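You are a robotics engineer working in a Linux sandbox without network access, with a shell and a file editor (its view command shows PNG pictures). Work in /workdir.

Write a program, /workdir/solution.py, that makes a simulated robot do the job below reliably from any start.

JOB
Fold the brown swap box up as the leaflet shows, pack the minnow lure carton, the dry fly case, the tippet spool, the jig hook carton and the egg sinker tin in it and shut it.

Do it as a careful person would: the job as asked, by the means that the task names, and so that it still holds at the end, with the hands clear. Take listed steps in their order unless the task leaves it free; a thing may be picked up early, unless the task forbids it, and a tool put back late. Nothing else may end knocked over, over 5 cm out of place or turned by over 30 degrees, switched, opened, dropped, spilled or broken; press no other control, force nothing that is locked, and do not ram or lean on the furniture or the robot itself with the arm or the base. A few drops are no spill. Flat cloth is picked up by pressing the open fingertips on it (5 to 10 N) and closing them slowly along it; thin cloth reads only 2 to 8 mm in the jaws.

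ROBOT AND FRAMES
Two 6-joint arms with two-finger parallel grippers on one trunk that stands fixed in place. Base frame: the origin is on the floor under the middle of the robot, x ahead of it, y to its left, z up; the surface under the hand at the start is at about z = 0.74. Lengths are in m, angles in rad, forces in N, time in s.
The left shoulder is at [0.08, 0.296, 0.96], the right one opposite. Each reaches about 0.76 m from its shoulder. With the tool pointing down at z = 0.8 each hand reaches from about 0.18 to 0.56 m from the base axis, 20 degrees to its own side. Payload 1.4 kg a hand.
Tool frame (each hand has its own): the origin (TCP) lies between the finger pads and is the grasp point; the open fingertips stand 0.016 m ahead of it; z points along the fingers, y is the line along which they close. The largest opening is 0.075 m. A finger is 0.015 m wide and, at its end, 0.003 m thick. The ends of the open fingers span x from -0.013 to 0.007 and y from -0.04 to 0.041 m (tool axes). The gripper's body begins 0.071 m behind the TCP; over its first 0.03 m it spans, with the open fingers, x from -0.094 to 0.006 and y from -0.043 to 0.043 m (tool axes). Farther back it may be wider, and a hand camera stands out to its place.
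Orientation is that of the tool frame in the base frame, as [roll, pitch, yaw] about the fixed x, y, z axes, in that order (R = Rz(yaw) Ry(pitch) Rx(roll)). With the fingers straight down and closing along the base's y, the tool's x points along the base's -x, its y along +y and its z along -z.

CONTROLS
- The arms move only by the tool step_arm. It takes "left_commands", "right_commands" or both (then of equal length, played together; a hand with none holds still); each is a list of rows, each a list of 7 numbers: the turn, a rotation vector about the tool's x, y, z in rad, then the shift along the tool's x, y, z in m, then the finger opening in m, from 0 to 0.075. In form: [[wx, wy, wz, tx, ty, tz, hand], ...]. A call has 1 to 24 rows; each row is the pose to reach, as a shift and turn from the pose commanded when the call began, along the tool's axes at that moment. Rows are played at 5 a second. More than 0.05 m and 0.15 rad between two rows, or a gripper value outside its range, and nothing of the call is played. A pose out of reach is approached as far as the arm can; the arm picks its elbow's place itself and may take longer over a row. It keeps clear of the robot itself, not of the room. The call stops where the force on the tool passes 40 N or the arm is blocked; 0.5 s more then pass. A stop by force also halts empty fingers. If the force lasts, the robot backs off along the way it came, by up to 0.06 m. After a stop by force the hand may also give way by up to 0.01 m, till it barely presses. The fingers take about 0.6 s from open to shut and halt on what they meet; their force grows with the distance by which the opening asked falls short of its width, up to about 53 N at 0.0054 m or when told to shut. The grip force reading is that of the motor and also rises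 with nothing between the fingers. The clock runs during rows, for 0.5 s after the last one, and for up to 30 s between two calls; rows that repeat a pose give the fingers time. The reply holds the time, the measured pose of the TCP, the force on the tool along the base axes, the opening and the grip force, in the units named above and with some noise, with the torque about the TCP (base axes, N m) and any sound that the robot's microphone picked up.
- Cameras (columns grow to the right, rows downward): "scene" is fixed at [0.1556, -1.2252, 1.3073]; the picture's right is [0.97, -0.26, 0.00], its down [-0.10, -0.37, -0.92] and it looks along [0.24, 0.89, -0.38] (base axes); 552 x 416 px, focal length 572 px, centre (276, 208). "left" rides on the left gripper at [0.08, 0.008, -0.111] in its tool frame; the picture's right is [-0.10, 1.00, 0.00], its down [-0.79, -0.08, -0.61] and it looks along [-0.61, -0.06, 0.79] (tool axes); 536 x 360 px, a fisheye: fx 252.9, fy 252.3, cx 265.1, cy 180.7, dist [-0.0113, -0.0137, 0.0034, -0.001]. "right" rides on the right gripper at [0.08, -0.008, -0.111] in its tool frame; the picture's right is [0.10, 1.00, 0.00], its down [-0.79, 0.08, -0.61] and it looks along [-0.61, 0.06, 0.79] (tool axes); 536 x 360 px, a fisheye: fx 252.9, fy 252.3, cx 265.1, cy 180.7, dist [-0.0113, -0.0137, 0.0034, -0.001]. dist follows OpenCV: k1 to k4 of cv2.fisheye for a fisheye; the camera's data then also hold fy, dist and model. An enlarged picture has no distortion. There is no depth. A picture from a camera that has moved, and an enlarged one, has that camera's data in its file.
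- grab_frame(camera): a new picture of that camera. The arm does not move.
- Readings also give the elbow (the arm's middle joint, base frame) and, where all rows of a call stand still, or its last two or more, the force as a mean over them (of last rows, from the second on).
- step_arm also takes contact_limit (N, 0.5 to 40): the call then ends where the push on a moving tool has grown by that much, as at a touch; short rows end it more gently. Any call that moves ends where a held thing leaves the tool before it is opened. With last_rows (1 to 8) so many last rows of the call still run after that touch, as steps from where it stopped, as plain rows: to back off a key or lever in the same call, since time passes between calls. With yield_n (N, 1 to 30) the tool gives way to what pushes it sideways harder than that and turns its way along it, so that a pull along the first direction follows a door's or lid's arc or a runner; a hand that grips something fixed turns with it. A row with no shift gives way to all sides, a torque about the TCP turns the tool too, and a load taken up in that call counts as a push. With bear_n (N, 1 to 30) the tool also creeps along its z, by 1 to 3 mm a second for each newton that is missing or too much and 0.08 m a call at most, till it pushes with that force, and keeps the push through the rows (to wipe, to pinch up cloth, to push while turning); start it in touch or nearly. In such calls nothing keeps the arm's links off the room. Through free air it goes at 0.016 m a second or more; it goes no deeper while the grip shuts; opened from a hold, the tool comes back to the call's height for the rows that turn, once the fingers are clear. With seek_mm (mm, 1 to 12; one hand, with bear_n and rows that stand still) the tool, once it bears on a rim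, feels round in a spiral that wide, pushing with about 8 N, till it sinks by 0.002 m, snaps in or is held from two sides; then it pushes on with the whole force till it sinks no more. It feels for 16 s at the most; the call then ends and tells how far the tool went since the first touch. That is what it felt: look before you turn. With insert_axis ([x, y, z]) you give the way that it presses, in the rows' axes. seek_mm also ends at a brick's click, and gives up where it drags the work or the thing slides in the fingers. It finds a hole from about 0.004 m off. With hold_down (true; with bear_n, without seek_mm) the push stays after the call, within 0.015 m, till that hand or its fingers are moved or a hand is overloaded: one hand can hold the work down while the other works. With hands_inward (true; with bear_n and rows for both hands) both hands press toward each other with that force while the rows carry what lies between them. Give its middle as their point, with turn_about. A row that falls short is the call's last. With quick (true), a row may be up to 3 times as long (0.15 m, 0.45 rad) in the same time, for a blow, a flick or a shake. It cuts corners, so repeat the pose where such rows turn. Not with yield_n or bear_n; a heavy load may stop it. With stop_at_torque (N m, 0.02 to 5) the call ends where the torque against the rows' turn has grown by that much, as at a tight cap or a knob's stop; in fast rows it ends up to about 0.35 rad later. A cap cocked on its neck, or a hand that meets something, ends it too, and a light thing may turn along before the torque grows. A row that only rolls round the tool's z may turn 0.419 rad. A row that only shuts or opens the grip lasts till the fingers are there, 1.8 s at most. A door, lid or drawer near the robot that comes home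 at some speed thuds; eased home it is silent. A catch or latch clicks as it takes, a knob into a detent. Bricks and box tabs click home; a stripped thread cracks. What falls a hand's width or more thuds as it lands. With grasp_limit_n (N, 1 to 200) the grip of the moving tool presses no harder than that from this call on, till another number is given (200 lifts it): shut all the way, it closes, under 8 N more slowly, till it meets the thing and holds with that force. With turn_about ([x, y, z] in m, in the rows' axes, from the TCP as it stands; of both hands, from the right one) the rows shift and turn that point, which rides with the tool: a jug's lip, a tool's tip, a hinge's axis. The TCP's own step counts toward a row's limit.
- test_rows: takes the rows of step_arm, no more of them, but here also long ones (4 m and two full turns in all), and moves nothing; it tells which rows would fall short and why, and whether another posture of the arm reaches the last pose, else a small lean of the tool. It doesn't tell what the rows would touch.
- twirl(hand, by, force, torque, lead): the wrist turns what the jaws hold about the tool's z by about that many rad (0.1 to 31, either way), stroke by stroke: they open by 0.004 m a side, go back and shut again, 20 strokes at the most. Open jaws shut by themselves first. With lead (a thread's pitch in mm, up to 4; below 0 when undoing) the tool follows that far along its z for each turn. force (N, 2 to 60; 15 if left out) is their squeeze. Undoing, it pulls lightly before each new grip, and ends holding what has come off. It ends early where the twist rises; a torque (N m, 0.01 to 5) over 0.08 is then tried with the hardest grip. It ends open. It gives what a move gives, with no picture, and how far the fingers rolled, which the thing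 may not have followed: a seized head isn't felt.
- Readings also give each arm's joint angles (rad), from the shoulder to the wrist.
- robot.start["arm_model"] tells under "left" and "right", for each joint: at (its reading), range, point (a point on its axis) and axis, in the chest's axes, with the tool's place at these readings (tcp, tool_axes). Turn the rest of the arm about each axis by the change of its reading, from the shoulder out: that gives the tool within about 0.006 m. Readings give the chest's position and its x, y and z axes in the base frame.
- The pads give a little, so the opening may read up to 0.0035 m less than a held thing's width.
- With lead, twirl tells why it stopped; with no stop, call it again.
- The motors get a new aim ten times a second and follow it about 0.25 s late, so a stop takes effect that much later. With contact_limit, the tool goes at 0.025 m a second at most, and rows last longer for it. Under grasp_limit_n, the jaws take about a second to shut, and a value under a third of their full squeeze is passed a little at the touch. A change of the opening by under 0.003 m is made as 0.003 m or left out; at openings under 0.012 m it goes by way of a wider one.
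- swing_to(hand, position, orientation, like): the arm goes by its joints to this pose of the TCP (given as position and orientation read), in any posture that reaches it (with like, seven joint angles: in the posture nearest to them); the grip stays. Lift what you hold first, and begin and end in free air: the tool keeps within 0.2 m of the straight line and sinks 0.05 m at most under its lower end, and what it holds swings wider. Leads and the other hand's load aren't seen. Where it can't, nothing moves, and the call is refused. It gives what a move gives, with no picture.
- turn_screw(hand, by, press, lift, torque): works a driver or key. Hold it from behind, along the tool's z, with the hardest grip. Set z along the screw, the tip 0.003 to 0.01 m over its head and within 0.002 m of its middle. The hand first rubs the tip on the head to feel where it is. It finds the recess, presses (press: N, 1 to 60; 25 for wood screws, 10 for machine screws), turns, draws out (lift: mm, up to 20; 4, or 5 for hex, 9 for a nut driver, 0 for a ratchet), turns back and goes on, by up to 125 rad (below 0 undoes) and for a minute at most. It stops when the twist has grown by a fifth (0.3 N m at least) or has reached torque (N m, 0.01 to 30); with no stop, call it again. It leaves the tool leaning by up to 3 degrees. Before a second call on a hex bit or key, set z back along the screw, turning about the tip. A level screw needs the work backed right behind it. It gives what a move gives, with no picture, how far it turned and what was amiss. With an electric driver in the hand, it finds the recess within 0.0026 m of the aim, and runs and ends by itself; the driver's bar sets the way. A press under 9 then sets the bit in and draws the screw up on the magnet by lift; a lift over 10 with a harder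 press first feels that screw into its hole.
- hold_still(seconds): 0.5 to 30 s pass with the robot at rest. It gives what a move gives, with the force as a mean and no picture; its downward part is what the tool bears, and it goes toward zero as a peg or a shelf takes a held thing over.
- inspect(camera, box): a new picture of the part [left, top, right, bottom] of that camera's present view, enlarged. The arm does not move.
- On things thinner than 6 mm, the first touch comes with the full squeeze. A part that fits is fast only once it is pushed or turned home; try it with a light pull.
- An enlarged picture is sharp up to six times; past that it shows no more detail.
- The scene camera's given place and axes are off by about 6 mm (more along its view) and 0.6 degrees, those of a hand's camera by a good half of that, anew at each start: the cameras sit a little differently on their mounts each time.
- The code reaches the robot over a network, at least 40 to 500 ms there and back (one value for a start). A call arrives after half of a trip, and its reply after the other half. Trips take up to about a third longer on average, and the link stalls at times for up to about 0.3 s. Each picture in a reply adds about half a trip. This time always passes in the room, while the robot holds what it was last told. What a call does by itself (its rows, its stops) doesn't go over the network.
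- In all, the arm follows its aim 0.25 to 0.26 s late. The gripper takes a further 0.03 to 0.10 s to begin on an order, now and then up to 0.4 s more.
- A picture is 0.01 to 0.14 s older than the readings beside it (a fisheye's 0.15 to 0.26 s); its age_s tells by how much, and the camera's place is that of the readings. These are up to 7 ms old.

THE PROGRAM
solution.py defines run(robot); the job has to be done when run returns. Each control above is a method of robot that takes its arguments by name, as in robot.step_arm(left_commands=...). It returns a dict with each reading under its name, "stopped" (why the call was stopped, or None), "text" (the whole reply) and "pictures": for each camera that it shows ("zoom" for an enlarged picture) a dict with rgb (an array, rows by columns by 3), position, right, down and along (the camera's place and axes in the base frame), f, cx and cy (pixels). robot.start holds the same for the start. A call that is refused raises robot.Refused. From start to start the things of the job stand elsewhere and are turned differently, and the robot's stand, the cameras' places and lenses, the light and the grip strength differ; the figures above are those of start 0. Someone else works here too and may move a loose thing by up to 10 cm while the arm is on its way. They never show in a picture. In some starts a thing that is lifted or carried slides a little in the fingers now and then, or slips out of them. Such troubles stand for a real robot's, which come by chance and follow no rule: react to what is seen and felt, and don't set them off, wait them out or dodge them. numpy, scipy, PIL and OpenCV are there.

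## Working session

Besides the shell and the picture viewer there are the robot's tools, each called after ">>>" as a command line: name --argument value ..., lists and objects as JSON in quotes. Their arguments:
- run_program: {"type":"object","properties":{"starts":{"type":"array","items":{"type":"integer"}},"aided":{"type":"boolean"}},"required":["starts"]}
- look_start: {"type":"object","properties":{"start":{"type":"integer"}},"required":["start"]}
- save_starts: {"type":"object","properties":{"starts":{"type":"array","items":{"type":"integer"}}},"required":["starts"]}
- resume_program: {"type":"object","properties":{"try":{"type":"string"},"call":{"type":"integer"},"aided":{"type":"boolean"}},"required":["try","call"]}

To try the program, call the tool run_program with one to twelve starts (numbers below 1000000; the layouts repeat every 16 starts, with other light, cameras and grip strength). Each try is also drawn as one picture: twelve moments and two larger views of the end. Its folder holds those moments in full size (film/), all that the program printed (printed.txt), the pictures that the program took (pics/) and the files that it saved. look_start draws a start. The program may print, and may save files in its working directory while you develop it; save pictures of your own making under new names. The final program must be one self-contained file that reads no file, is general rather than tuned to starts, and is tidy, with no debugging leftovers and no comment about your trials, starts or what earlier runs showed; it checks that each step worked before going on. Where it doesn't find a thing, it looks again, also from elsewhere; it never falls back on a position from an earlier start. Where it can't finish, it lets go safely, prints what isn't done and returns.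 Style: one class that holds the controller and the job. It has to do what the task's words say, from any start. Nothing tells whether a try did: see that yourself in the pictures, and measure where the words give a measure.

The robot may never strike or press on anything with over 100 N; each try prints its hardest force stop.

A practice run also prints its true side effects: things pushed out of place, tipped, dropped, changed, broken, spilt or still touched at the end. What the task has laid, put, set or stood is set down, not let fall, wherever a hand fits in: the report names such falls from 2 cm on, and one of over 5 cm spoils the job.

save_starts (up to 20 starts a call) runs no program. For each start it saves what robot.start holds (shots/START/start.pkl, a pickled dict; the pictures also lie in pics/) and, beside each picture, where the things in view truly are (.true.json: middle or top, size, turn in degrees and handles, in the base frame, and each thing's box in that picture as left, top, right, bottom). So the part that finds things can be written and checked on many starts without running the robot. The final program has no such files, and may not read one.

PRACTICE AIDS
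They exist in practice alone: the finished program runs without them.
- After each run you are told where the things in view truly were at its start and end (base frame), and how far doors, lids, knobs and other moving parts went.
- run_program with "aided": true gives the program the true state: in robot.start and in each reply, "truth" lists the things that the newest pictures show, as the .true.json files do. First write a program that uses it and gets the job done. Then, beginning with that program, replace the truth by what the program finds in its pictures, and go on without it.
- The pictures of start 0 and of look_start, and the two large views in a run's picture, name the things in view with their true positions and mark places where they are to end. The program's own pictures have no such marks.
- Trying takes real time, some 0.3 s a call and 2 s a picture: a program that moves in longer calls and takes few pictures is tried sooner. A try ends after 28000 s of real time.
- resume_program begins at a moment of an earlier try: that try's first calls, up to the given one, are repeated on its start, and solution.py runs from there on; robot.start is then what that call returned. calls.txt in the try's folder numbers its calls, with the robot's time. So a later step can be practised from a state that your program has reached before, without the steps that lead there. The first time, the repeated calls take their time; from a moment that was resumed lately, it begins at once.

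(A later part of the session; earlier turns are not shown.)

```bash
cd /workdir && ls runs/078_start320005 | sed -n '1,200p' | grep -E '04[2-7]' | tr '\n' ' '; for s in 21 145 147 153 160002 160004 26 53 149; do echo "=== $s"; sed -n '/===== fold_front/,$p' runs/078_start$s/log.txt | grep -v '^  >' | cut -c1-170; done
```

```text
m_0044_16.pkl m_0422_16.pkl m_0426_16.pkl m_0443_16.pkl m_0447_16.pkl m_0472_16.pkl m_0476_16.pkl o_0044_right.jpg o_0044_scene.jpg o_0422_left.jpg o_0422_scene.jpg o_0426_left.jpg o_0426_scene.jpg o_0443_left.jpg o_0443_scene.jpg o_0447_left.jpg o_0447_scene.jpg o_0472_left.jpg o_0472_scene.jpg o_0476_left.jpg o_0476_scene.jpg === 21
===== fold_front
  look 0306 0.86 279/331 235/270  d 7 1 0 at 414 -151 -1 
  look 0314 0.89 248/276 268/306  d -4 -0 -0 at 410 -151 -1 
# 317 under left t 578.3 tip [  2.2 156.2  19.4] miss [ 2.4  7.4 -1.7] [1.  0.3 0.7] F [-6.6  5.3  2.6] gap 0.0 grip 34.7
# 319 upright left t 585.3 tip [ 1.2 81.4 52.3] miss [1.2 2.3 0.9] [ 0.4 -0.3  0.3] F [-6.2  7.2  1.8] gap 0.0 grip 35.0
  look 0323 0.86 lead 21  d 3 1 -0 at 413 -150 -1 front 42/?
TROUBLE forced high roll
  look 0327 0.88 283/328 219/240  d -0 -0 0 at 412 -151 -1 
  look 0344 0.84 lead 8  d 0 -1 -0 at 413 -152 -2 front 40/? inner 127/?
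  remark arrange -0.007 [  0.387  -0.18  -30.   ]
# 346 TEXT ["right hand out of reach, approached as far as the arm can: row 18 (row 18: the arm would meet the robot's body; short by 0.016 m and 0.052 rad)"]
  remark sync right True
  remark arrange 0.015 [ 0.41  -0.092  0.   ]
  look 0355 0.74 307/398 228/320  d -4 -8 -0 at 406 -99 -0 
  remark arrange -0.007 [  0.41   -0.202 -20.   ]
  remark fit left -0.001
  look 0369 0.48 294/402 48/312  d 0 0 0 at 410 -202 -20 
  look 0369 0.48 294/402 48/312 span 110 d 0 0 0 at 410 -202 -20 
  look 0373 0.74 lead 9  d 1 5 0 at 411 -197 -20 front 44/? inner -42/?
  look 0377 0.63 380/542 175/329  d -0 -2 -0 at 411 -198 -20 
# 395 down left t 761.7 tip [-2.8 64.6  1.8] miss [-4.  -2.8 -2.1] [-1.   1.4 -0.2] F [-3.6  4.5 12.6] gap 0.0287 grip 2.4
# 396 squeeze left t 763.8 tip [-1.6 74.3  4.2] miss [-2.7 -3.1  0.3] [-1.5  1.1 -0.4] F [-3.7  7.3  9.6] gap 0.0086 grip 46.6
# 397 down left t 766.0 tip [-1.9 78.4  3.5] miss [-0.3  4.7 -0.4] [0.6 0.2 0. ] F [ 1.4 -0.6 12.5] gap 0.0186 grip 0.1
# 398 squeeze left t 768.4 tip [-2.3 73.3  4.9] miss [-3.8 -3.7  1. ] [-2.2  2.1  0.1] F [-4.4  8.2  8.1] gap 0.009 grip 50.1
# 399 down left t 770.5 tip [-0.5 77.5  3.2] miss [ 0.7  3.4 -0.6] [-0.   0.4 -0. ] F [ 2.  -3.9 12.1] gap 0.019 grip 0.0
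# 400 TEXT ['heard: click, click']
# 400 squeeze left t 772.9 tip [-0.9 73.5  4.6] miss [-2.4 -4.   0.7] [-2.2  2.1  0.1] F [1.5 1.3 8.5] gap 0.009 grip 50.2
  look 0412 0.83 347/425 364/427  d -1 -2 -1 at 410 -200 -21 
MARK fold_front 418 797.7 real 1309 cpu 101
=== 145
===== fold_front
  look 0351 0.85 328/364 207/265  d 3 0 0 at 403 -247 0 
  look 0362 0.90 242/264 278/316  d -0 2 -0 at 403 -245 -0 
# 365 under left t 693.5 tip [  3.  153.5  19.3] miss [ 2.8  4.9 -2.1] [0.6 0.2 0.6] F [-5.5  5.6  1.3] gap 0.0 grip 41.5
# 367 upright left t 700.7 tip [ 1.5 83.7 50.4] miss [ 1.3  4.7 -1.3] [0.5 0.4 0.3] F [-6.   7.9  1.2] gap 0.0 grip 41.7
  look 0371 0.92 lead 2  d -1 3 -0 at 401 -242 -1 front 44/?
  look 0375 0.85 lead 33  d -0 -0 0 at 401 -242 -0 front 47/?
  remark arrange 0.015 [ 0.41  -0.193  0.   ]
TROUBLE forced high roll
  look 0381 0.91 289/310 197/227  d -1 -5 -0 at 409 -198 -0 
# 399 down left t 753.4 tip [-2.1 72.8  4.8] miss [-2.3  4.5  0.6] [ 1.4  0.4 -0.7] F [-2.2  4.3 13.8] gap 0.0305 grip 0.1
# 400 squeeze left t 755.7 tip [-0.  71.6  5.4] miss [-0.3 -6.2  1.1] [-0.9 -0.3 -0. ] F [-3.8  4.5  8.6] gap 0.0 grip 41.8
  look 0407 0.89 lead 14  d -1 -2 -0 at 408 -200 -0 front 50/? inner 28/?
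  remark arrange -0.023 [  0.435  -0.251 -20.   ]
  remark arrange 0.015 [  0.435  -0.251 -20.   ]
  look 0416 0.67 371/475 194/378  d 1 3 1 at 436 -248 -19 
  remark arrange -0.018 [  0.436  -0.248 -19.092]
  remark TROUBLE RuntimeError('the left hand has no room to work')
  look 0430 0.80 lead 23  d -3 -1 0 at 434 -249 -19 front 22/? inner -51/?
  look 0438 0.76 390/450 220/360  d 2 1 -0 at 435 -247 -19 
  look 0448 0.86 346/386 226/278  d -4 5 -1 at 431 -243 -20 
# 451 under left t 890.8 tip [ -1.1 148.8  21.2] miss [-1.2  0.6 -0.2] [ 0.1  0.2 -0.1] F [-6.8  4.2  1.7] gap 0.0 grip 41.7
# 453 upright left t 898.0 tip [-0.7 79.5 53.8] miss [-0.8  0.6  2.1] [-0.2  0.4 -0.2] F [-4.9  7.4  1.6] gap 0.0 grip 41.4
  look 0457 0.72 lead 18  d -1 -2 0 at 431 -245 -20 front 50/?
  look 0461 0.63 372/462 115/304  d -0 -1 0 at 431 -246 -19 
# 477 STOP stopped in row 1 (left hand): the held thing left the tool; the commanded pose is now the 
  remark sync left True
  remark sync right True
# 482 down left t 939.3 tip [-0.  67.8  4. ] miss [-0.4 -0.5 -0.3] [-0.4  0.1 -0. ] F [-1.7  5.3 13.1] gap 0.0283 grip 2.3
# 483 squeeze left t 941.6 tip [ 2.7 77.   5.7] miss [ 2.  -1.7  1.4] [-0.9 -0.  -0.1] F [-1.5  4.3  7.1] gap 0.0087 grip 46.6
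# 484 down left t 943.9 tip [-1.8 78.8  4.1] miss [-0.2  5.2 -0.1] [ 1.2 -0.2  0. ] F [-2.7  3.7 11.8] gap 0.0176 grip 0.0
# 485 TEXT ['heard: click, click']
# 485 squeeze left t 946.4 tip [ 0.6 76.6  5.5] miss [-0.1 -1.4  1.3] [-2.   1.4  0.6] F [-3.7  9.6 11.4] gap 0.009 grip 54.1
  look 0497 0.89 376/459 425/441  d 3 -1 -1 at 434 -247 -20 
MARK fold_front 503 974.8 real 1486 cpu 99
=== 147
===== fold_front
  look 0303 0.89 234/261 229/259  d 7 1 -0 at 408 -195 1 
  look 0315 0.86 188/205 247/299  d 1 1 -0 at 409 -194 0 
# 318 under left t 636.5 tip [  1.8 154.8  19.7] miss [ 1.8  6.1 -1.5] [1.1 0.2 0.6] F [-3.3  4.7  2.8] gap 0.0 grip 40.4
# 320 upright left t 643.8 tip [-0.1 81.4 51.8] miss [-0.1  2.3  0.4] [0.3 0.1 0.2] F [-6.   8.4  1.4] gap 0.0 grip 40.4
  look 0324 0.85 lead 15  d -0 3 -1 at 409 -192 -0 front 40/?
TROUBLE forced high roll
  look 0328 0.78 221/253 168/255  d 2 -4 0 at 411 -195 -0 
# 346 down left t 681.2 tip [-6.2 63.   2.8] miss [-6.2 -5.6 -1.1] [-0.6  0.9 -0.5] F [-2.4  4.1 12.5] gap 0.0302 grip 0.0
# 347 squeeze left t 683.7 tip [-3.2 69.9  2.9] miss [-3.2 -8.2 -1. ] [-1.5  0.9 -0.3] F [-6.2  9.7  8.7] gap 0.0 grip 41.4
  look 0354 0.81 lead 4  d -2 0 0 at 409 -195 0 front 94/? inner 127/?
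  look 0358 0.77 lead 6  d 1 0 0 at 410 -194 0 front 30/? inner -50/?
  look 0362 0.74 196/220 211/330  d 1 -0 -0 at 411 -195 -0 
# 379 STOP stopped in row 2 (left hand): the held thing left the tool; the commanded pose is now the 
  remark sync left True
  remark sync right True
# 383 down left t 766.5 tip [-0.7 68.5  1.3] miss [-0.7 -0.1 -2.6] [-1.   1.1  0.5] F [-3.1  5.9 12.5] gap 0.0281 grip 2.7
# 384 squeeze left t 768.8 tip [-0.5 76.4  3.7] miss [-0.5 -1.7 -0.2] [-1.3  1.1  0.4] F [-3.1  8.4  9.5] gap 0.0086 grip 60.4
# 385 down left t 771.1 tip [-4.4 76.4  2.8] miss [-4.3  2.3 -1. ] [0.9 1.1 0.1] F [ 4.  -5.9 12.2] gap 0.0185 grip 0.1
# 386 TEXT ['heard: click, click']
# 386 squeeze left t 773.9 tip [-3.  76.3  3.3] miss [-3.  -1.8 -0.6] [-1.7  1.8  1.3] F [-8.9 16.2 10. ] gap 0.0095 grip 60.1
  look 0398 0.83 308/365 352/431  d -1 -2 -1 at 410 -196 -1 
MARK fold_front 404 802.8 real 1244 cpu 59
=== 153
===== fold_front
  look 0383 0.92 366/391 254/282  d 3 2 0 at 404 -239 -1 
  look 0391 0.90 323/344 260/307  d -2 -0 -0 at 402 -239 -1 
# 394 under left t 886.2 tip [  0.6 155.8  19.4] miss [ 0.5  7.2 -2. ] [0.9 0.3 0.7] F [-4.   3.6  1.4] gap 0.0 grip 41.0
# 396 upright left t 894.0 tip [ 0.5 81.6 52.8] miss [0.5 2.5 1.1] [ 0.4 -0.   0.2] F [-7.   8.8  1.4] gap 0.0 grip 41.0
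  look 0400 0.92 lead 37  d 4 2 -0 at 405 -237 -1 front 45/?
  remark arrange 0.014 [ 0.39  -0.176  0.   ]
TROUBLE forced high roll
  look 0406 0.89 322/340 212/258  d -1 -5 0 at 390 -181 0 
  look 0423 0.88 lead 24  d -2 -0 -1 at 388 -181 -0 front 43/? inner -40/?
  look 0427 0.77 351/384 164/285  d 5 -3 1 at 392 -184 0 
# 444 STOP stopped in row 2 (left hand): the held thing left the tool; the commanded pose is now the 
  remark sync left True
  remark sync right True
# 448 down left t 1004.0 tip [ 2.2 71.8  3. ] miss [ 2.1  3.5 -1.1] [ 0.4 -0.1  0.4] F [-1.3  6.1 12.7] gap 0.0277 grip 4.3
# 449 squeeze left t 1006.6 tip [ 2.8 80.3  3.3] miss [ 2.7  2.5 -0.8] [-0.3 -0.2  0.1] F [-3.2  7.5  8.9] gap 0.0087 grip 54.1
# 450 down left t 1009.2 tip [-0.5 80.7  3.6] miss [-0.7  6.8 -0.6] [ 1.3 -0.   0.4] F [ 2.1 -2.7 12.5] gap 0.0186 grip 0.0
# 451 TEXT ['heard: click, click']
# 451 squeeze left t 1012.0 tip [ 1.  78.7  4.1] miss [0.8 0.9 0. ] [-0.8  0.9  0.3] F [-4.8 11.5  7.7] gap 0.0099 grip 60.0
  look 0463 0.87 430/492 378/434  d -3 2 -1 at 390 -182 -1 
MARK fold_front 469 1045.5 real 1509 cpu 41
=== 160002
===== fold_front
  look 0388 0.89 295/326 250/285  d 7 3 0 at 403 -95 -1 
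  look 0396 0.90 236/253 268/306  d -3 -1 -0 at 400 -95 -1 
# 399 under left t 712.1 tip [  2.7 155.1  19.9] miss [ 3.   6.3 -1.2] [ 1.2 -0.4  0.7] F [-2.1  4.5  2.5] gap 0.0 grip 38.0
# 401 upright left t 719.1 tip [ 3.2 82.1 50.7] miss [ 3.4  2.8 -0.7] [ 0.5 -0.6  0.4] F [-3.3  6.8  1.5] gap 0.0 grip 37.7
  look 0405 0.90 lead inf  d 2 3 -0 at 402 -93 -2 front 47/?
TROUBLE forced high roll
  look 0409 0.89 278/317 271/303  d 1 -1 -0 at 403 -93 -2 
  look 0426 0.83 lead 14  d -1 -0 0 at 402 -93 -2 front 44/? inner -41/?
  look 0430 0.71 309/387 213/352  d 1 0 -0 at 403 -93 -2 
# 447 STOP stopped in row 2 (left hand): the held thing left the tool; the commanded pose is now the 
  remark sync left True
  remark sync right True
# 451 down left t 791.3 tip [-2.1 66.6 -0.5] miss [-1.9 -1.9 -4.4] [-1.2  1.2  0. ] F [-3.6  4.8 12.6] gap 0.0266 grip 2.1
# 452 squeeze left t 793.6 tip [-1.7 75.1  1.6] miss [-1.5 -2.9 -2.3] [-1.6  1.  -0.1] F [-1.9  4.6  8.4] gap 0.0085 grip 43.6
# 453 down left t 795.8 tip [-1.3 77.5  1.2] miss [-0.9  3.5 -2.7] [-0.4  0.8  0.1] F [ 3.8 -2.1 11.1] gap 0.0185 grip 0.2
# 454 squeeze left t 798.2 tip [-1.5 75.3  1.6] miss [-1.2 -2.8 -2.3] [-2.1  1.7  0.1] F [-3.8  9.   8.5] gap 0.0089 grip 53.1
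# 455 down left t 800.5 tip [-3.8 76.   0.6] miss [-3.5  2.1 -3.3] [-0.1  1.  -0.1] F [ 4.9 -2.5 11.4] gap 0.0189 grip 0.0
# 456 TEXT ['heard: click, click']
# 456 squeeze left t 802.9 tip [-2.2 75.7  1.9] miss [-1.9 -2.4 -2. ] [-2.2  2.1  0.2] F [-5.1  9.   8. ] gap 0.0089 grip 53.3
  look 0468 0.87 381/441 365/416  d 2 -2 -1 at 405 -94 -3 
MARK fold_front 474 829.7 real 1206 cpu 36
=== 160004
===== fold_front
  look 0295 0.89 321/354 237/273  d 5 2 0 at 407 -145 -1 
  look 0303 0.92 271/284 289/324  d -3 0 -0 at 404 -145 -1 
# 306 under left t 583.4 tip [ -0.5 154.4  20. ] miss [-0.4  5.7 -1.2] [0.7 0.5 0.3] F [-4.1  2.8  1.9] gap 0.0 grip 36.4
# 308 upright left t 590.4 tip [ 0.4 82.  52.3] miss [0.5 2.8 0.8] [0.2 0.  0.4] F [-4.4  6.1  2.3] gap 0.0 grip 37.2
  look 0312 0.89 lead 17  d 2 -1 -1 at 406 -146 -2 front 54/?
TROUBLE forced high roll
  look 0316 0.88 273/294 190/234  d -0 -1 0 at 405 -146 -1 
  look 0333 0.86 lead 19  d 2 -0 -0 at 408 -146 -2 front 42/? inner -40/?
  look 0337 0.77 287/328 180/272  d 1 0 -0 at 408 -146 -2 
# 354 STOP stopped in row 2 (left hand): the held thing left the tool; the commanded pose is now the 
  remark sync left True
  remark sync right True
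# 358 down left t 660.6 tip [-1.6 68.2  2.4] miss [-1.6 -0.3 -1.7] [-1.   1.2  0.4] F [-0.3  4.  13.2] gap 0.0279 grip 1.8
# 359 squeeze left t 662.8 tip [-1.1 77.4  3.3] miss [-1.  -0.6 -0.8] [-0.9  1.3  0.4] F [-3.5  6.  10.1] gap 0.0086 grip 43.5
# 360 down left t 665.0 tip [-2.6 81.2  2.3] miss [-2.4  7.3 -1.8] [ 1.4  1.2 -0.2] F [ 2.8 -2.4 13. ] gap 0.0185 grip 0.0
# 361 squeeze left t 667.3 tip [-0.9 76.8  4.2] miss [-0.9 -1.2  0.1] [-2.   1.9  0.9] F [3.  0.7 9.5] gap 0.009 grip 54.2
# 362 TEXT ['heard: click, click']
# 362 down left t 669.5 tip [-1.8 80.2  2.7] miss [-1.6  6.2 -1.4] [1.  0.9 0.2] F [ 0.8 -1.1 11.1] gap 0.0174 grip 0.0
# 363 squeeze left t 671.9 tip [-0.8 76.3  4.5] miss [-0.8 -1.6  0.4] [-1.9  1.5  0.7] F [-2.1  7.4  9.7] gap 0.009 grip 53.8
  look 0375 0.87 402/445 362/437  d -1 -1 -0 at 407 -147 -2 
MARK fold_front 381 697.8 real 1070 cpu 33
=== 26
===== fold_front
  look 0495 0.83 317/366 216/285  d 4 2 1 at 394 -197 0 
  look 0503 0.89 263/300 286/316  d 0 -1 -0 at 394 -198 -0 
# 506 under left t 1035.0 tip [  2.2 158.2  17.8] miss [ 2.1  9.6 -3.5] [1.1 0.3 1.1] F [-4.7  4.6  1.9] gap 0.0 grip 40.8
# 508 upright left t 1042.7 tip [ 1.  83.5 51.5] miss [ 0.9  4.4 -0.1] [0.5 0.2 0.3] F [-5.3  6.3  1.8] gap 0.0 grip 40.8
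  look 0512 0.88 lead inf  d -0 1 -0 at 394 -196 -0 front 42/?
  look 0516 0.86 90/118 219/242  d 1 -1 -0 at 395 -197 -0 
# 533 STOP stopped in row 2 (left hand): the held thing left the tool; the commanded pose is now the 
  remark sync left True
  remark sync right True
# 537 down left t 1089.4 tip [ 3.1 70.   2.8] miss [ 3.   1.6 -1.3] [ 0.2 -0.6  0.4] F [-3.3  5.6 14.1] gap 0.0281 grip 1.6
# 538 squeeze left t 1091.9 tip [ 4.1 79.2  4.3] miss [4.  1.3 0.2] [-0.  -0.6  0.7] F [-4.3  7.9  9. ] gap 0.0086 grip 58.0
# 539 down left t 1094.4 tip [ 2.9 83.1  4.1] miss [2.9 9.2 0.1] [ 1.8 -0.9  0.8] F [ 1.8 -3.1 10.6] gap 0.0179 grip 0.0
# 540 squeeze left t 1097.1 tip [ 2.5 77.1  4.7] miss [ 2.4 -0.8  0.6] [-1.  -0.   1.1] F [-6.4 12.2  8. ] gap 0.0099 grip 58.1
# 541 down left t 1099.6 tip [ 4.4 79.   4.2] miss [4.3 5.1 0.2] [ 1.3 -1.2  0.1] F [ 3.6 -5.5 13. ] gap 0.0177 grip 0.1
# 542 TEXT ['heard: click, click']
# 542 squeeze left t 1102.3 tip [ 4.7 77.1  5.4] miss [ 4.6 -0.8  1.4] [-1.1 -0.8  1. ] F [-5.5 12.4  8.5] gap 0.0096 grip 57.9
  look 0554 0.88 352/405 383/433  d -1 -0 -1 at 394 -197 -1 
MARK fold_front 560 1135.5 real 1542 cpu 28
=== 53
===== fold_front
  look 0331 0.89 323/351 248/287  d 7 0 -0 at 410 -147 0 
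  look 0339 0.91 247/275 290/317  d -5 -0 -0 at 405 -147 0 
# 342 under left t 618.6 tip [  2.2 156.4  18.9] miss [ 2.3  7.7 -2.3] [0.9 0.2 0.6] F [-4.9  3.5  2.1] gap 0.0 grip 39.2
# 344 upright left t 625.6 tip [ 1.2 81.8 52.1] miss [1.3 2.7 0.6] [0.5 0.2 0.1] F [-4.4  5.7  1.6] gap 0.0 grip 38.3
  look 0348 0.88 lead 43  d 3 2 -1 at 408 -146 -0 front 46/?
  look 0352 0.90 308/349 255/278  d 0 -0 0 at 408 -146 -0 
# 368 STOP stopped in row 1 (left hand): the held thing left the tool; the commanded pose is now the 
  remark sync left True
  remark sync right True
# 372 STOP stopped in row 3 (left hand): the held thing left the tool; the commanded pose is now the 
  remark sync left True
  remark sync right True
# 376 down left t 665.5 tip [-0.2 68.1  1.2] miss [-0.1 -0.5 -2.8] [-0.6  0.6  0.2] F [-4.   4.8 12.6] gap 0.0275 grip 1.9
# 377 squeeze left t 667.6 tip [ 0.1 76.7  3.3] miss [ 0.2 -1.3 -0.7] [-1.1  0.7  0.2] F [-3.1  5.7 10. ] gap 0.0087 grip 48.1
# 378 down left t 669.8 tip [ 0.4 81.   3.2] miss [ 0.5  7.  -0.8] [ 1.1 -0.1 -0.3] F [-0.4 -0.1 12.1] gap 0.0186 grip 0.1
# 379 squeeze left t 672.2 tip [-0.1 76.   3.8] miss [ 0.  -2.1 -0.2] [-1.6  1.4  0.5] F [-4.3  9.9  8.2] gap 0.0093 grip 50.0
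# 380 down left t 674.4 tip [ 1.2 80.5  3.2] miss [ 1.4  6.4 -0.8] [ 1.  -0.3 -0.3] F [-1.9  2.9 10.7] gap 0.0183 grip 0.0
# 381 squeeze left t 676.8 tip [ 0.5 76.4  2.7] miss [ 0.6 -1.7 -1.2] [-1.1  1.1  0.3] F [-7.6 10.8  8.1] gap 0.0096 grip 49.9
# 382 down left t 679.0 tip [ 0.8 79.2  2.9] miss [ 0.9  5.1 -1.1] [ 1.2 -0.2 -0.5] F [ 3.7 -3.5 12.8] gap 0.0177 grip 0.1
# 383 TEXT ['heard: click, click']
# 383 squeeze left t 681.4 tip [ 1.2 75.7  3.4] miss [ 4.4 -5.7  1.7] [-3.2  0.9  0.3] F [-0.3  4.1  7.8] gap 0.0099 grip 50.6
  look 0395 0.83 340/434 375/432  d 1 -1 -1 at 409 -147 -1 
MARK fold_front 401 706.9 real 1073 cpu 24
=== 149
===== fold_front
  look 0325 0.88 295/340 252/280  d 9 1 0 at 406 -144 0 
  look 0334 0.88 259/279 257/307  d -4 -2 -0 at 402 -146 -0 
# 337 under left t 593.7 tip [  1.7 155.5  18.6] miss [ 1.7  6.8 -2.6] [ 1.2 -0.   0.9] F [-3.6  3.2  2.3] gap 0.0 grip 34.7
# 339 upright left t 600.8 tip [ 0.8 82.1 51.9] miss [0.8 2.9 0.4] [0.4 0.  0.4] F [-3.9  6.3  3.6] gap 0.0 grip 34.3
  look 0343 0.93 lead 55  d 2 2 -0 at 404 -144 -0 front 44/?
  look 0347 0.93 269/286 233/254  d 1 -0 0 at 406 -144 -0 
# 364 STOP stopped in row 2 (left hand): the held thing left the tool; the commanded pose is now the 
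  remark sync left True
  remark sync right True
# 368 down left t 636.7 tip [ 0.1 68.5  1.5] miss [ 0.  -0.1 -2.6] [-0.3  0.2  0.1] F [-3.2  6.1 12.4] gap 0.0271 grip 2.4
# 369 squeeze left t 638.8 tip [ 1.1 77.4  3.2] miss [ 1.1 -0.6 -0.9] [-1.4  0.6  0.6] F [-2.7  6.2  9.1] gap 0.0087 grip 49.7
# 370 down left t 641.0 tip [-0.3 78.8  2.4] miss [-0.3  4.8 -1.7] [0.8 0.4 0.1] F [ 3.3 -4.  10.4] gap 0.0186 grip 0.0
# 371 TEXT ['heard: click, click']
# 371 squeeze left t 643.4 tip [ 0.  77.1  3.3] miss [-0.  -0.9 -0.7] [-1.6  1.2  0.8] F [-5.4 10.2  8.5] gap 0.0093 grip 49.9
  look 0383 0.85 410/462 345/431  d -0 -0 -0 at 405 -145 -1 
MARK fold_front 389 669.0 real 1017 cpu 22
```

```bash
cd /workdir && cat src/b_core.py
```

```text
class BoxPacker:
    """Estimates the arms' errors and the state of the box from pictures, and does the job."""

    def __init__(self, robot):
        self.robot = robot
        self.arms = {}
        chest = vec(*robot.start["chest position"])
        for hand in HANDS:
            model = robot.start["arm_model"][hand]
            limits = np.array(model["range"])[JOINTS]
            self.arms[hand] = SimpleNamespace(
                at=np.array(model["at"])[JOINTS], low=limits[:, 0] + 0.04, high=limits[:, 1] - 0.04,
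                points=np.array(model["point"])[JOINTS] + chest, axes=unit(np.array(model["axis"])[JOINTS]),
                tcp=np.array(model["tcp"]) + chest, tool=squared(np.array(model["tool_axes"]).T),
                drag=vec(0.004, 0.013, 0.009, 0.009, 0.010, 0.007), way=np.zeros(6),
                grip=OPEN, wrench=np.zeros(6), in_step=True)
        for arm in self.arms.values():
            arm.low[2] = ELBOW
            rest_pose(arm)
        self.take_readings(robot.start)
        for hand, arm in self.arms.items():
            arm.sent = arm.read
            arm.q_sent = arm.q.copy()
            arm.q_aim = arm.q.copy()
        self.x = np.zeros(STATES)
        spread = np.zeros(STATES)
        spread[BOX] = 0.02, 0.02, 0.002, 1e-4, 1e-4, 0.05
        spread[FOLDS] = 1e-4
        spread[SCENE] = 0.012, 0.012, 0.012, 0.008, 0.008, 0.008
        for part in ARM.values():
            spread[part.joints] = np.radians([1, 1.8, 1.8, 1.8, 1.5, 1.5, .15, .2, .4, .4, .3, .3, .2] + [.1] * 5)
            spread[part.foot] = 0.002
            spread[part.mount] = 0.005, 0.005, 0.005, 0.0035, 0.0035, 0.0035
        self.P = np.diag(spread ** 2)
        self.x[2] = TABLE
        self.home = None
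        self.scene = robot.start["pictures"]["scene"]
        self.nudged = False
        self.clicked = False
        self.last_ranges = {}
        self.goods = {}
        self.shapes = dict(GOODS)
        self.laid = {}
        self.calibrated = set()

    # ------------------------------------------------------------------ readings and frames

    def take_readings(self, reply):
        for hand, arm in self.arms.items():
            turn = Rotation.from_euler("xyz", reply[hand + "_orientation"])
            arm.read = vec(*reply[hand + "_position"]), turn.as_matrix()
            arm.q = np.array(reply[hand + "_joint angles"])[JOINTS]
            arm.gap = reply[hand + "_finger_gap"]
            arm.force = vec(*reply[hand + "_ft_force"])

    def true_joints(self, hand, q, slack):
        return q + error_terms(self.arms[hand], q, slack) @ self.x[ARM[hand].joints]

    def slack(self, hand):
        arm = self.arms[hand]
        return np.tanh((arm.q_sent - arm.q) / 0.003)

    def tool(self, hand, q=None):
        """Where the middle between the fingertips truly is, and the tool's axes."""
        arm = self.arms[hand]
        p, R, _, _ = forward(arm, self.true_joints(hand, arm.q if q is None else q, self.slack(hand)))
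        return p + self.x[ARM[hand].foot] + TIP * R[:, 2], R

    def finger(self, hand, finger):
        """Where the inner edge of one fingertip truly is."""
        p, R = self.tool(hand)
        return p + finger * self.arms[hand].gap / 2 * R[:, 1]

    def balls(self, hand):
        arm = self.arms[hand]
        return arm_balls(arm, self.true_joints(hand, arm.q, np.zeros(6)), arm.gap)

    def box_frame(self):
        return self.x[0:3].copy(), rot(self.x[3:6])

    def world(self, point, R=None):
        """A point, or a pose, of the box frame in the base frame."""
        origin, turn = self.box_frame()
        p = origin + np.asarray(point, float) @ turn.T
        return p if R is None else (p, turn @ R)

    def local(self, point):
        origin, turn = self.box_frame()
        return (np.asarray(point, float) - origin) @ turn

    def angle(self, name):
        return math.degrees(self.x[FOLDS][NAMES.index(name)])

    def expect(self, name, degrees, spread):
        """Replace what is known about a crease."""
        i = FOLDS.start + NAMES.index(name)
        self.x[i] = math.radians(degrees)
        self.P[i, :] = self.P[:, i] = 0
        self.P[i, i] = math.radians(spread) ** 2

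    def relax(self, degrees, *names):
        """Allow for creases having given."""
        k = [FOLDS.start + NAMES.index(name) for name in names]
        self.P[k, k] += math.radians(degrees) ** 2

    def loosen(self, shift, degrees):
        """Allow for the box having slid."""
        self.P[[0, 1, 5], [0, 1, 5]] += vec(shift, shift, math.radians(degrees)) ** 2

    # ------------------------------------------------------------------ motion

    def solve(self, hand, tip, R):
        """The joint readings at which the fingertips truly are at a pose, and the room left to their limits."""
        arm = self.arms[hand]
        q, room = inverse(arm, tip - TIP * R[:, 2] - self.x[ARM[hand].foot], R)
        q = 2 * q - self.true_joints(hand, q, np.zeros(6))
        return np.clip(q, arm.low, arm.high), min(room + 0.04, (q - arm.low).min(), (arm.high - q).min())

    def aimed(self, hand):
        """Where the middle between the fingertips was last sent, and the tool's axes."""
        arm = self.arms[hand]
        p, R, _, _ = forward(arm, self.true_joints(hand, arm.q_aim, np.zeros(6)))
        return p + self.x[ARM[hand].foot] + TIP * R[:, 2], R

    def line(self, hand, poses, step=None):
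        """Rows (joint angles, opening, wrench and its give) along straight lines through poses, or one for each."""
        arm = self.arms[hand]
        grip, wrench = arm.grip, arm.wrench
        p0, R0 = self.aimed(hand)
        rows = []
        for target in poses:
            R, gap = R0 if target.R is None else target.R, grip if target.gap is None else target.gap
            lever = R @ (target.at + vec(0, target.finger * gap / 2, 0))
            p = p0 if target.p is None else target.p - lever
            push = np.r_[target.force, np.cross(lever, target.force)]
            turn = unrot(R0.T @ R)
            n = 1 if step is None else max(1, math.ceil(max(
                np.linalg.norm(p - p0) / step, np.linalg.norm(turn) / min(0.09, 12 * step),
                np.linalg.norm((push - wrench)[:3]) / 4) - 0.01))
            for t in np.arange(1, n + 1) / n:
                tip, load = p0 + (p - p0) * t, wrench + (push - wrench) * t
                q, reach = self.solve(hand, tip, R0 @ rot(turn * t))
                if reach < (-0.02 if step is None else -0.3):
                    raise RuntimeError("the %s hand does not reach %s" % (hand, np.round(p, 3)))
                tcp, _, points, joints = forward(arm, q)
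                give = np.c_[np.cross(joints, tip - points), joints] @ load / STIFFNESS
                give *= LEAD / max(LEAD, np.linalg.norm(forward(arm, q + give)[0] - tcp))
                rows.append(SimpleNamespace(q=q, grip=grip + (gap - grip) * t, wrench=load, give=give,
                                            reach=min(reach, (q + give - arm.low).min(), (arm.high - q - give).min())))
            p0, R0, grip, wrench = p, R, gap, push
        return rows

    def play(self, plans, **options):
        """Run rows, leading each joint by its friction and by the torque asked of it. Tells whether they all ran."""
        leads = {}
        for hand, rows in plans.items():
            arm, leads[hand] = self.arms[hand], []
            last = arm.q_aim if arm.wrench.any() else arm.q
            for row in rows:
                moving = np.abs(row.q - last) > 0.0015
                arm.way = np.where(moving, np.sign(row.q - last), arm.way)
                last = np.where(moving, row.q, last)
                lead = row.q + arm.way * (arm.drag - self.x[ARM[hand].joints][12:]) + row.give
                leads[hand].append((np.clip(lead, arm.low - 0.015, arm.high + 0.015), row.grip))
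            arm.q_aim, arm.wrench = rows[-1].q, rows[-1].wrench
        return self.send(leads, **options)

    def send(self, plans, **options):
        """Send rows of commanded joint angles as they are."""
        poses = {hand: [(*self.arms[hand].sent, self.arms[hand].q_sent, self.arms[hand].grip)] for hand in plans}
        for i in range(max(map(len, plans.values()))):
            steps, parts = {}, 1
            for hand, rows in plans.items():
                (p0, R0, q0, _), (q, grip) = poses[hand][-1], rows[min(i, len(rows) - 1)]
                p, R = forward(self.arms[hand], q)[:2]
                length = max(np.linalg.norm(p - p0) / 0.045, np.linalg.norm(unrot(R0.T @ R)) / 0.13)
                parts = max(parts, math.ceil(length))
                steps[hand] = q0, q, grip
            for hand, (q0, q1, grip) in steps.items():
                poses[hand] += [(*forward(self.arms[hand], q)[:2], q, grip) for q in np.linspace(q0, q1, parts + 1)[1:]]
        poses = {hand: rows[1:] for hand, rows in poses.items()}
        count = max(map(len, poses.values()))
        for first in range(0, count, 24):
            commands = {}
            for hand, rows in poses.items():
                p0, R0 = self.arms[hand].sent
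                commands[hand + "_commands"] = [
                    [*map(float, unrot(R0.T @ R)), *map(float, (p - p0) @ R0), float(np.clip(grip, 0, OPEN))]
                    for p, R, _, grip in rows[first:first + 24]]
            reply = self.robot.step_arm(**commands, **options)
            for hand, rows in poses.items():
                arm = self.arms[hand]
                p, R, arm.q_sent, arm.grip = rows[first:first + 24][-1]
                arm.sent = (p, R)
            if not self.heed(reply) or "out of reach" in reply["text"]:
                self.recover(plans, HANDS if reply["stopped"] else plans)
                return False
        return True

    def heed(self, reply):
        """Take in a reply. Tells whether its call ran without a stop."""
        self.take_readings(reply)
        self.clicked |= "heard: click" in reply["text"]
        self.note(reply)
        return not reply["stopped"]

    def dwell(self, seconds):
        if not self.heed(self.robot.hold_still(seconds=seconds)):
            self.recover((), HANDS)

    def recover(self, moving, halted):
        """Go on from where halted arms stand; one that was only holding takes up its load again."""
        holding = [hand for hand in halted if hand not in moving and self.arms[hand].wrench.any()]
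        loads = {hand: self.arms[hand].wrench[:3] for hand in holding}
        for hand in halted:
            self.synchronise(hand)
        for hand, force in loads.items():
            self.move(hand, pose(force=0.93 * force))

    def synchronise(self, hand):
        """Make the robot's command known again by sending a hand to where it is, if the robot allows it there."""
        arm = self.arms[hand]
        p, R = arm.read
        try:
            arm.in_step = self.heed(self.robot.swing_to(
                hand=hand, position=p.tolist(), orientation=Rotation.from_matrix(R).as_euler("xyz").tolist(),
                like=np.insert(arm.q, 2, 0).tolist()))
        except self.robot.Refused:
            arm.in_step = False
        self.remark("sync", hand, arm.in_step)
        arm.sent, arm.q_sent, arm.q_aim, arm.wrench = arm.read, arm.q.copy(), arm.q.copy(), np.zeros(6)

    def note(self, reply):
        pass

    def move(self, hand, *poses, step=0.025, **options):
        return self.play({hand: self.line(hand, poses, step)}, **options)

    def together(self, paths, **options):
        """Take both hands through poses in step, a row for each."""
        return self.play({hand: self.line(hand, poses) for hand, poses in paths.items()}, **options)

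    def miss(self, hand):
        """How far the fingertips are from where they were sent."""
        return self.tool(hand)[0] - self.aimed(hand)[0]

    def settle(self, hand, within=0.001):
        """In free air, trim the command joint by joint till the hand is where it was sent."""
        arm = self.arms[hand]
        for attempt in range(5):
            lead = arm.q_sent - arm.q
            if attempt == 0:
                trailing = lead * arm.way > 0.3 * arm.drag
                arm.drag = np.where(trailing, 0.8 * arm.drag + 0.2 * np.minimum(np.abs(lead), 2 * arm.drag), arm.drag)
            if np.linalg.norm(self.miss(hand)) < within:
                break
            short = arm.q_aim - self.x[ARM[hand].joints][12:] * self.slack(hand) - arm.q
            onward = short * lead > 0
            trim = np.where(onward, arm.q_sent + short, arm.q + short + np.sign(short) * 0.85 * arm.drag)
            off = np.abs(short) > 0.0012
            arm.way = np.where(off, np.sign(short), arm.way)
            trim = np.clip(trim, arm.q - 0.01 - 2 * arm.drag, arm.q + 0.01 + 2 * arm.drag)
            self.send({hand: [(np.where(off, trim, arm.q_sent), arm.grip)]})

    def reach(self, hand, *poses, step=0.025, within=0.001):
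        ran = self.move(hand, *poses, step=step)
        self.settle(hand, within)
        return ran

    def follow(self, hand, poses, limit=18, guided=np.zeros(3), lost=np.inf):
        """Push through poses one by one, adding the force that the fingertips' lag shows to be missing,
        except in a direction in which the work guides them. Tells whether they kept within a distance."""
        arm, extra = self.arms[hand], np.zeros(3)
        for target in poses:
            force = target.force + extra
            force *= min(1, limit / (np.linalg.norm(force) + 1e-9))
            self.move(hand, pose(target.p, target.R, target.gap, force, target.finger, target.at), step=0.005)
            _, _, points, joints = forward(arm, arm.q)
            J = np.cross(joints, self.tool(hand)[0] - points).T
            free = np.eye(3) - np.outer(guided, guided)
            give = free @ (J / STIFFNESS) @ J.T @ free + 5e-4 * np.eye(3)
            extra = free @ (force - target.force) - 0.7 * np.linalg.solve(give, free @ self.miss(hand))
            self.trace(hand, force)
            if np.linalg.norm(self.miss(hand)) > lost:
                return False
        return True

    def trace(self, hand, force):
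        pass

    def spotted(self, *what):
        pass

    def probe(self, hand, tag):
        pass

    def remark(self, *words):
        pass

    def surroundings(self, hand, working=False):
        """A function that tells the room between an arm at some joint angles and all that it may not touch;
        at work, it may touch the box, and the table with its fingers."""
        arm, other = self.arms[hand], OTHER[hand]
        others, sizes = map(np.concatenate, zip(self.balls(other), shoulder_balls(self.arms[other])))
        card = None if working else cKDTree(self.card_points())
        error = self.true_joints(hand, arm.q, np.zeros(6)) - arm.q

        def room(q, gap, give=0):
            balls, radii = arm_balls(arm, q + error, gap)
            asked = arm_balls(arm, q + give, gap)[0] if np.any(give) else balls
            height = balls[:, 2] - np.interp(balls[:, 1] - self.home[1], (0.18, 0.22), (TABLE, TABLE + 0.03))
< truncated lines 314-613 >
... * np.where(cut, 1, 1.5))
        use = ~(cut & (np.abs(behind - 1) < 0.04) & (normal[:, 2] > 0.9) & (points[:, 2] < self.x[2] + 0.007))
        score = np.where(np.abs(d) <= reach + 0.75, score, 0)
        return SimpleNamespace(d=d, score=score[use], J=J[use], spread=spread[use], uv=uv[use], n=n[use],
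                               points=points[use], outline=np.isinf(behind)[use])

    def box_edges(self, view, reach, panels):
        """Measure how far the box's edges lie in a picture from where they are expected."""
        edges = view.edges = self.edge_profiles(view, reach, panels)
        k = np.where(np.abs(edges.d) <= reach + 0.25, edges.score, -1e9).argmax(1)
        a, b, c = (edges.score[np.arange(len(k)), k + i] for i in (-1, 0, 1))
        offset = edges.d[k] + 0.25 * np.clip((a - c) / np.minimum(a - 2 * b + c, -1e-9), -1, 1)
        view.good = good = (b >= a) & (b >= c) & (b > 5 / max(1, reach / 6))
        return edges.J[good], offset[good], edges.spread[good]

    def top_view(self, view, xs, ys, z):
        """A picture laid onto a level plane, and which of it is seen."""
        eye, axes, _ = self.camera(view)
        grid = np.stack([*np.meshgrid(xs, ys, indexing="ij"), np.full((len(xs), len(ys)), z)], -1)
        uv = project(view.pic, (grid - eye) @ axes)
        return sample(view.rgb, uv), self.unhidden(view, uv)

    def find_blank(self, views):
        """Rough place of the flat blank: where its shape best covers card colour and leaves other colours around."""
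        cell = 0.005
        xs, ys = np.arange(-0.1, 1.1, cell), np.arange(-1.0, 0.8, cell)
        evidence = np.zeros((len(xs), len(ys)), np.float32)
        for view in views:
            top, seen = self.top_view(view, xs, ys, TABLE + CARD)
            red, green, blue = np.moveaxis(top, 2, 0)
            light = top.sum(2) + 30
            warm = np.clip((red - blue) / light, -0.1, 0.1) + 2 * np.clip((red - green) / light, -0.1, 0)
            warm += 0.05 * np.log(red + 20)
            evidence += seen * np.clip((warm - np.median(warm[seen])) / 0.08, -1.5, 1)
        best = (-np.inf,)
        for yaw in range(-30, 31, 3):
            shape = np.zeros((141, 141), np.uint8)
            for panel in PANELS.values():
                outline = panel.outline @ rz(yaw)[:2, :2].T
                cv2.fillPoly(shape, [np.round(outline[:, ::-1] / cell + 70).astype(np.int32)], 1)
            rim = cv2.dilate(shape, np.ones((9, 9), np.uint8)) - shape
            inside = shape - 0.7 * cv2.erode(shape, np.ones((11, 11), np.uint8))
            template = (inside / inside.sum() - rim / rim.sum()).astype(np.float32)
            score = cv2.matchTemplate(evidence, template, cv2.TM_CCORR)
            i, j = np.unravel_index(score.argmax(), score.shape)
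            best = max(best, (score[i, j], xs[i + 70], ys[j + 70], yaw))
        self.x[[0, 1, 5]] = best[1], best[2], math.radians(best[3])
        return best[0]

    def likely_places(self, views, span, panels=None):
        """Places of the box, within a span of the estimate, at which its outline best parts card colour from others."""
        most = 250 * min(span, 0.12)
        shifts, turns = np.arange(-span, span + 0.001, 0.004), np.arange(-most, most + 1, 2)
        grid = np.stack(np.meshgrid(shifts, shifts, [0.0], indexing="ij"), -1).reshape(-1, 1, 3)
        score, origin = np.zeros((len(turns), len(grid))), self.x[:3]
        for view in views:
            edges, (eye, axes, _) = self.edge_profiles(view, 1, panels), self.camera(view)
            points, n = edges.points[edges.outline][::2], edges.n[edges.outline][::2]
            if len(points) > 5:
                width = 0.003 * view.pic["f"] / np.linalg.norm(points - eye, axis=1)[:, None]
                smooth = cv2.GaussianBlur(view.rgb, (0, 0), 0.5 * width.mean())
                warmth = smooth @ np.float32([1.5, -1, -0.5]) / (smooth.sum(2) + 30)
                for k, turn in enumerate(turns):
                    uv = project(view.pic, ((points - origin) @ rz(turn).T + origin - eye + grid) @ axes)
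                    contrast = sample(warmth, uv - width * n) - sample(warmth, uv + width * n)
                    score[k] += (np.clip(contrast / 0.12, -1, 1) * self.unhidden(view, uv)).sum(1)
        score = score - 100 * np.linalg.norm(grid[:, 0], axis=1) - 0.2 * np.abs(turns)[:, None]
        score = score.reshape(len(turns), len(shifts), -1)
        peaks = np.argwhere(score == ndimage.maximum_filter(score, 5))
        peaks = sorted(peaks, key=lambda peak: -score[tuple(peak)])[:3]
        return [self.x[[0, 1, 5]] + (shifts[i], shifts[j], math.radians(turns[k])) for k, i, j in peaks]

    def likely_angles(self, views, ranges):
        """Angles of some creases, within their ranges, at which the box's edges agree best with the pictures."""
        k, step = [FOLDS.start + NAMES.index(name) for name in ranges], 0.04 * len(ranges)
        grid = np.stack(np.meshgrid(*[np.arange(math.radians(low), math.radians(high) + step / 2, step)
                                      for low, _, high in ranges.values()], indexing="ij"), -1)
        score = np.zeros(grid.shape[:-1])
        for cell in np.ndindex(score.shape):
            self.x[k] = grid[cell]
            for view in views:
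                edges = self.edge_profiles(view, 5 * len(k))
                play = np.minimum(1.5 + np.abs(edges.J[:, k]).max(1) * step / 2, 5 * len(k))
                peaks = edges.score * (edges.score == ndimage.maximum_filter1d(edges.score, 9))
                strength = np.where(np.abs(edges.d) <= play[:, None], peaks, 0).max(1, initial=0)
                score[cell] += (np.clip(strength * len(k) / 10 - 0.2, 0, 1) - 0.35 - 0.02 * play).sum()
        peaks = map(tuple, np.argwhere(score == ndimage.maximum_filter(score, 3)))
        peaks = sorted(peaks, key=lambda cell: -score[cell])
        return [np.degrees(grid[cell]) for cell in peaks[:2 * len(k) + 1]]

    def fit_box(self, view, least=0.5, place=None, panels=None, coarse=True):
        """Fit the box in a picture; keep the result only if enough of its edges agree. Tells how many did, of how many.
        In the picture's merit, edges that it shows in one place count as one."""
        x, P, view.merit = self.x.copy(), self.P.copy(), 0.0
        J = self.edge_profiles(view, 1, panels).J[:, :STATES]
        if len(J) < 30:
            return vec(0, 0)
        doubt = np.sqrt(np.einsum("ni,ij,nj->n", J, P, J)).mean() if place is None else 2
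        residuals = self.fit(view, lambda view, reach: self.box_edges(view, reach, panels),
                             [r for r in (24, 14, 8) if coarse and r < 4 * doubt + 5] + [4, 2.5, 2.5], place)
        agree, rays = view.good.copy(), view.edges.points - self.camera(view)[0]
        agree[view.good] = np.abs(residuals) < view.edges.spread[view.good]
        near = 0.003 / np.linalg.norm(rays, axis=1)
        crowds = cKDTree(unit(rays)).query_ball_point(unit(rays), near, return_length=True)
        view.merit = ((agree - 0.5) / crowds).sum()
        if agree.sum() < least * len(agree):
            self.x, self.P = x, P
        return vec(agree.sum(), len(agree))

    def match(self, views, span, ranges):
        """Find the box within a span of its estimate, and some creases within their ranges. Tells the share of its
        edges that agree, and by how many edges these angles beat quite different ones."""
        def attempt(place, angles, panels=None, play=0.002):
            self.x, self.P, counts = x.copy(), P.copy(), []
            self.x[[0, 1, 5]] = place
            for name, angle in zip(ranges, angles):
                self.expect(name, angle, 2)
            for view in views:
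                view.wobble = np.zeros(6)
                self.loosen(play if view.camera in HANDS else 0.002, 1)
                counts.append(self.fit_box(view, 0.5 if panels is None else 0.3, panels=panels, coarse=coarse))
            angles, (agree, count) = vec(*map(self.angle, ranges)), sum(counts)
            score = sum(view.merit for view in views) - len(ranges) * min(4, np.abs(angles - usual).sum() / 4)
            return SimpleNamespace(x=self.x, P=self.P, start=place, angles=angles, share=agree / max(count, 60),
                                   score=score, poor=counts[-1][0] < 0.8 * counts[-1][1])

        x, P, usual, tries = self.x.copy(), self.P.copy(), [angle for _, angle, _ in ranges.values()], []
        sure = ~ANCESTRY[:, [NAMES.index(name) for name in ranges]].any(1)
        likeliest, *others = self.likely_places(views, span, sure)
        for place, coarse in [(likeliest, True), (x[[0, 1, 5]], False)] + [(place, True) for place in others]:
            options = [usual]
            if ranges:
                place = attempt(place, usual, sure).x[[0, 1, 5]]
                options += self.likely_angles(views, ranges)
            tries += [attempt(place, angles) for angles in options]
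            best = max(tries, key=lambda one: one.score)
            if best.share > 0.8:
                break
        if best.poor and views[-1].camera in HANDS:
            coarse = True
            looser = attempt(best.start, best.angles, play=0.008)
            if looser.score > best.score + 12 and not looser.poor:
                best = looser
        self.x, self.P = (best.x, best.P) if best.share > AGREEING else (x, P)
        rivals = [one.score for one in tries if np.abs(one.angles - best.angles).sum() > 10]
        return best.share, best.score - max(rivals, default=-np.inf)

    def doubts(self):
        """The ranges of the creases that a mishap may have changed: the back wall's and the lid's once the tray is
        locked, till then those that were last looked for, unless they have been folded beyond them since."""
        ranges = dict(back=(0, 0, 91), lid=(0, 0, 95)) if self.clicked else self.last_ranges
        return {name: (low, self.angle(name), high) for name, (low, _, high) in ranges.items()
                if low - 6 < self.angle(name) < high + 3}

    def look(self, *hands, **ranges):
        """Bring the estimate up to date from the scene camera and some hands' cameras; for one or two creases that have
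        changed, give the least, the usual and the greatest angle. In doubt, search wider, then from elsewhere."""
        self.loosen(0.004, 2)
        self.last_ranges = ranges or self.last_ranges
        for name, (_, usual, _) in ranges.items():
            self.expect(name, usual, 2)
        for attempt in range(3):
            views = [self.zoom(self.world((0, -0.05, 0.04)), 0.26 + 0.05 * attempt), *map(self.shoot, hands)]
            share, lead = self.match(views, 0.016, ranges)
            if share <= AGREEING:
                self.loosen(0.02, 8)
                share, lead = self.match(views, 0.11, ranges)
            if share > AGREEING and (lead > 5 or attempt or not hands):
                return
            spot = self.crease(min(ranges)).point if share > AGREEING else self.world((0, 0.06 * attempt - 0.03, 0))
            ranges = ranges if share > AGREEING else self.doubts()
            for hand in hands:
                self.oversee(hand, spot, 0.12)
        raise RuntimeError("the box is not to be made out")

    def oversee(self, hand, point, least, turn=0, tilt=0, sway=0):
        """Go to the nearest pose in free air, from some distance on, in which a hand's camera has a point between
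        the open fingers. Tells whether there is one."""
        room, (x, y, _) = self.surroundings(hand), point - self.arms[hand].points[0]
        for distance in least + np.arange(0, 0.13, 0.02):
            steep = max(tilt, np.clip((math.hypot(x, y) + 0.5 * distance - 0.48) / 0.0045, 0, 50))
            R = rz(math.degrees(math.atan2(y, x))) @ ry(-steep) @ rx(sway) @ rz(turn) @ DOWN
            q, reach = self.solve(hand, point - distance * R[:, 2], R)
            if reach > 0.03 and room(q, OPEN) > 0.03:
                try:
                    self.swing(hand, pose(point - distance * R[:, 2], R, OPEN))
                    return True
                except RuntimeError:
                    pass
        return False

    def survey(self, hand):
        """After a mishap, find the box and its doubtful creases again from above."""
        self.relax(3, *(name for name in NAMES[1:] if self.angle(name) > 3))
        self.oversee(hand, self.world((0, -0.03, 0.03)), 0.15)
        self.look(hand, **self.doubts())

    def calibrate(self, hand):
        """Learn an arm's errors from pictures of the blank in several postures."""
        def agrees(place=None):
            agree, count = self.fit_box(view, 0.7, place)
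            return agree >= max(30, 0.7 * count)

        if hand in self.calibrated:
            return
        self.withdraw(OTHER[hand])
        mount, agreed, side = ARM[hand].mount, 0, np.sign(PARK[hand][1])
        for x, y, distance, turn, tilt, sway in (
                (-.02, 0, .13, 0, 0, 0), (-.02, -.02, .08, 60, 20, 25), (0, .03, .08, 95, 10, -25),
                (.06, .03, .13, 0, 40, 0), (0, .01, .06, -50, 20, -30), (-.03, .05, .1, -90, 0, 20),
                (-.03, .03, .04, 0, 10, 0), (.02, .07, .07, -60, 0, 0), (.02, .07, .07, 60, 0, 0),
                (.04, .05, .1, 20, 0, -20), (.04, .05, .1, -20, 0, 20)):
            if agreed < 7 and self.oversee(hand, self.world((x, side * y, 0)), distance, turn, tilt, sway):
                view = self.shoot(hand)
                rough = self.P[mount, mount][4, 4] > 0.001 ** 2
                self.fit(view, self.finger_edges, [14, 8, 4, 2, 2] if rough else [2, 2])
                if agrees():
                    agreed += 1
                else:
                    self.look()
                    agreed += any(map(agrees, [None] + self.likely_places([view], 0.04)))
        if agreed < 3:
            raise RuntimeError("the %s hand's camera does not make out the blank" % hand)
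        self.calibrated.add(hand)

    def find(self):
        """Find the flat blank, first in the pictures at hand, then from above."""
        views = [self.view(camera, self.robot.start["pictures"][camera]) for camera in ("scene", "right")]
        x, P = self.x.copy(), self.P.copy()
        for spot in ((0.42, -0.2), (0.42, -0.35), (0.42, -0.05)):
            for rough in (views, views[:1], views[1:]):
                self.x, self.P = x.copy(), P.copy()
                self.find_blank(rough)
                self.home = self.x[:3].copy()
                counts = sum(self.fit_box(view, 0.7) for view in views[::-1])
                if counts[0] > 0.8 * max(counts[1], 150):
                    self.home = self.x[:3].copy()
                    return
            self.move("right", pose(vec(*spot, 0.95), lean(0, 20), OPEN))
            scene = self.robot.grab_frame(camera="scene")["pictures"]["scene"]
            views = [self.view("scene", scene), self.shoot("right")]
        raise RuntimeError("the blank is not in sight")
```

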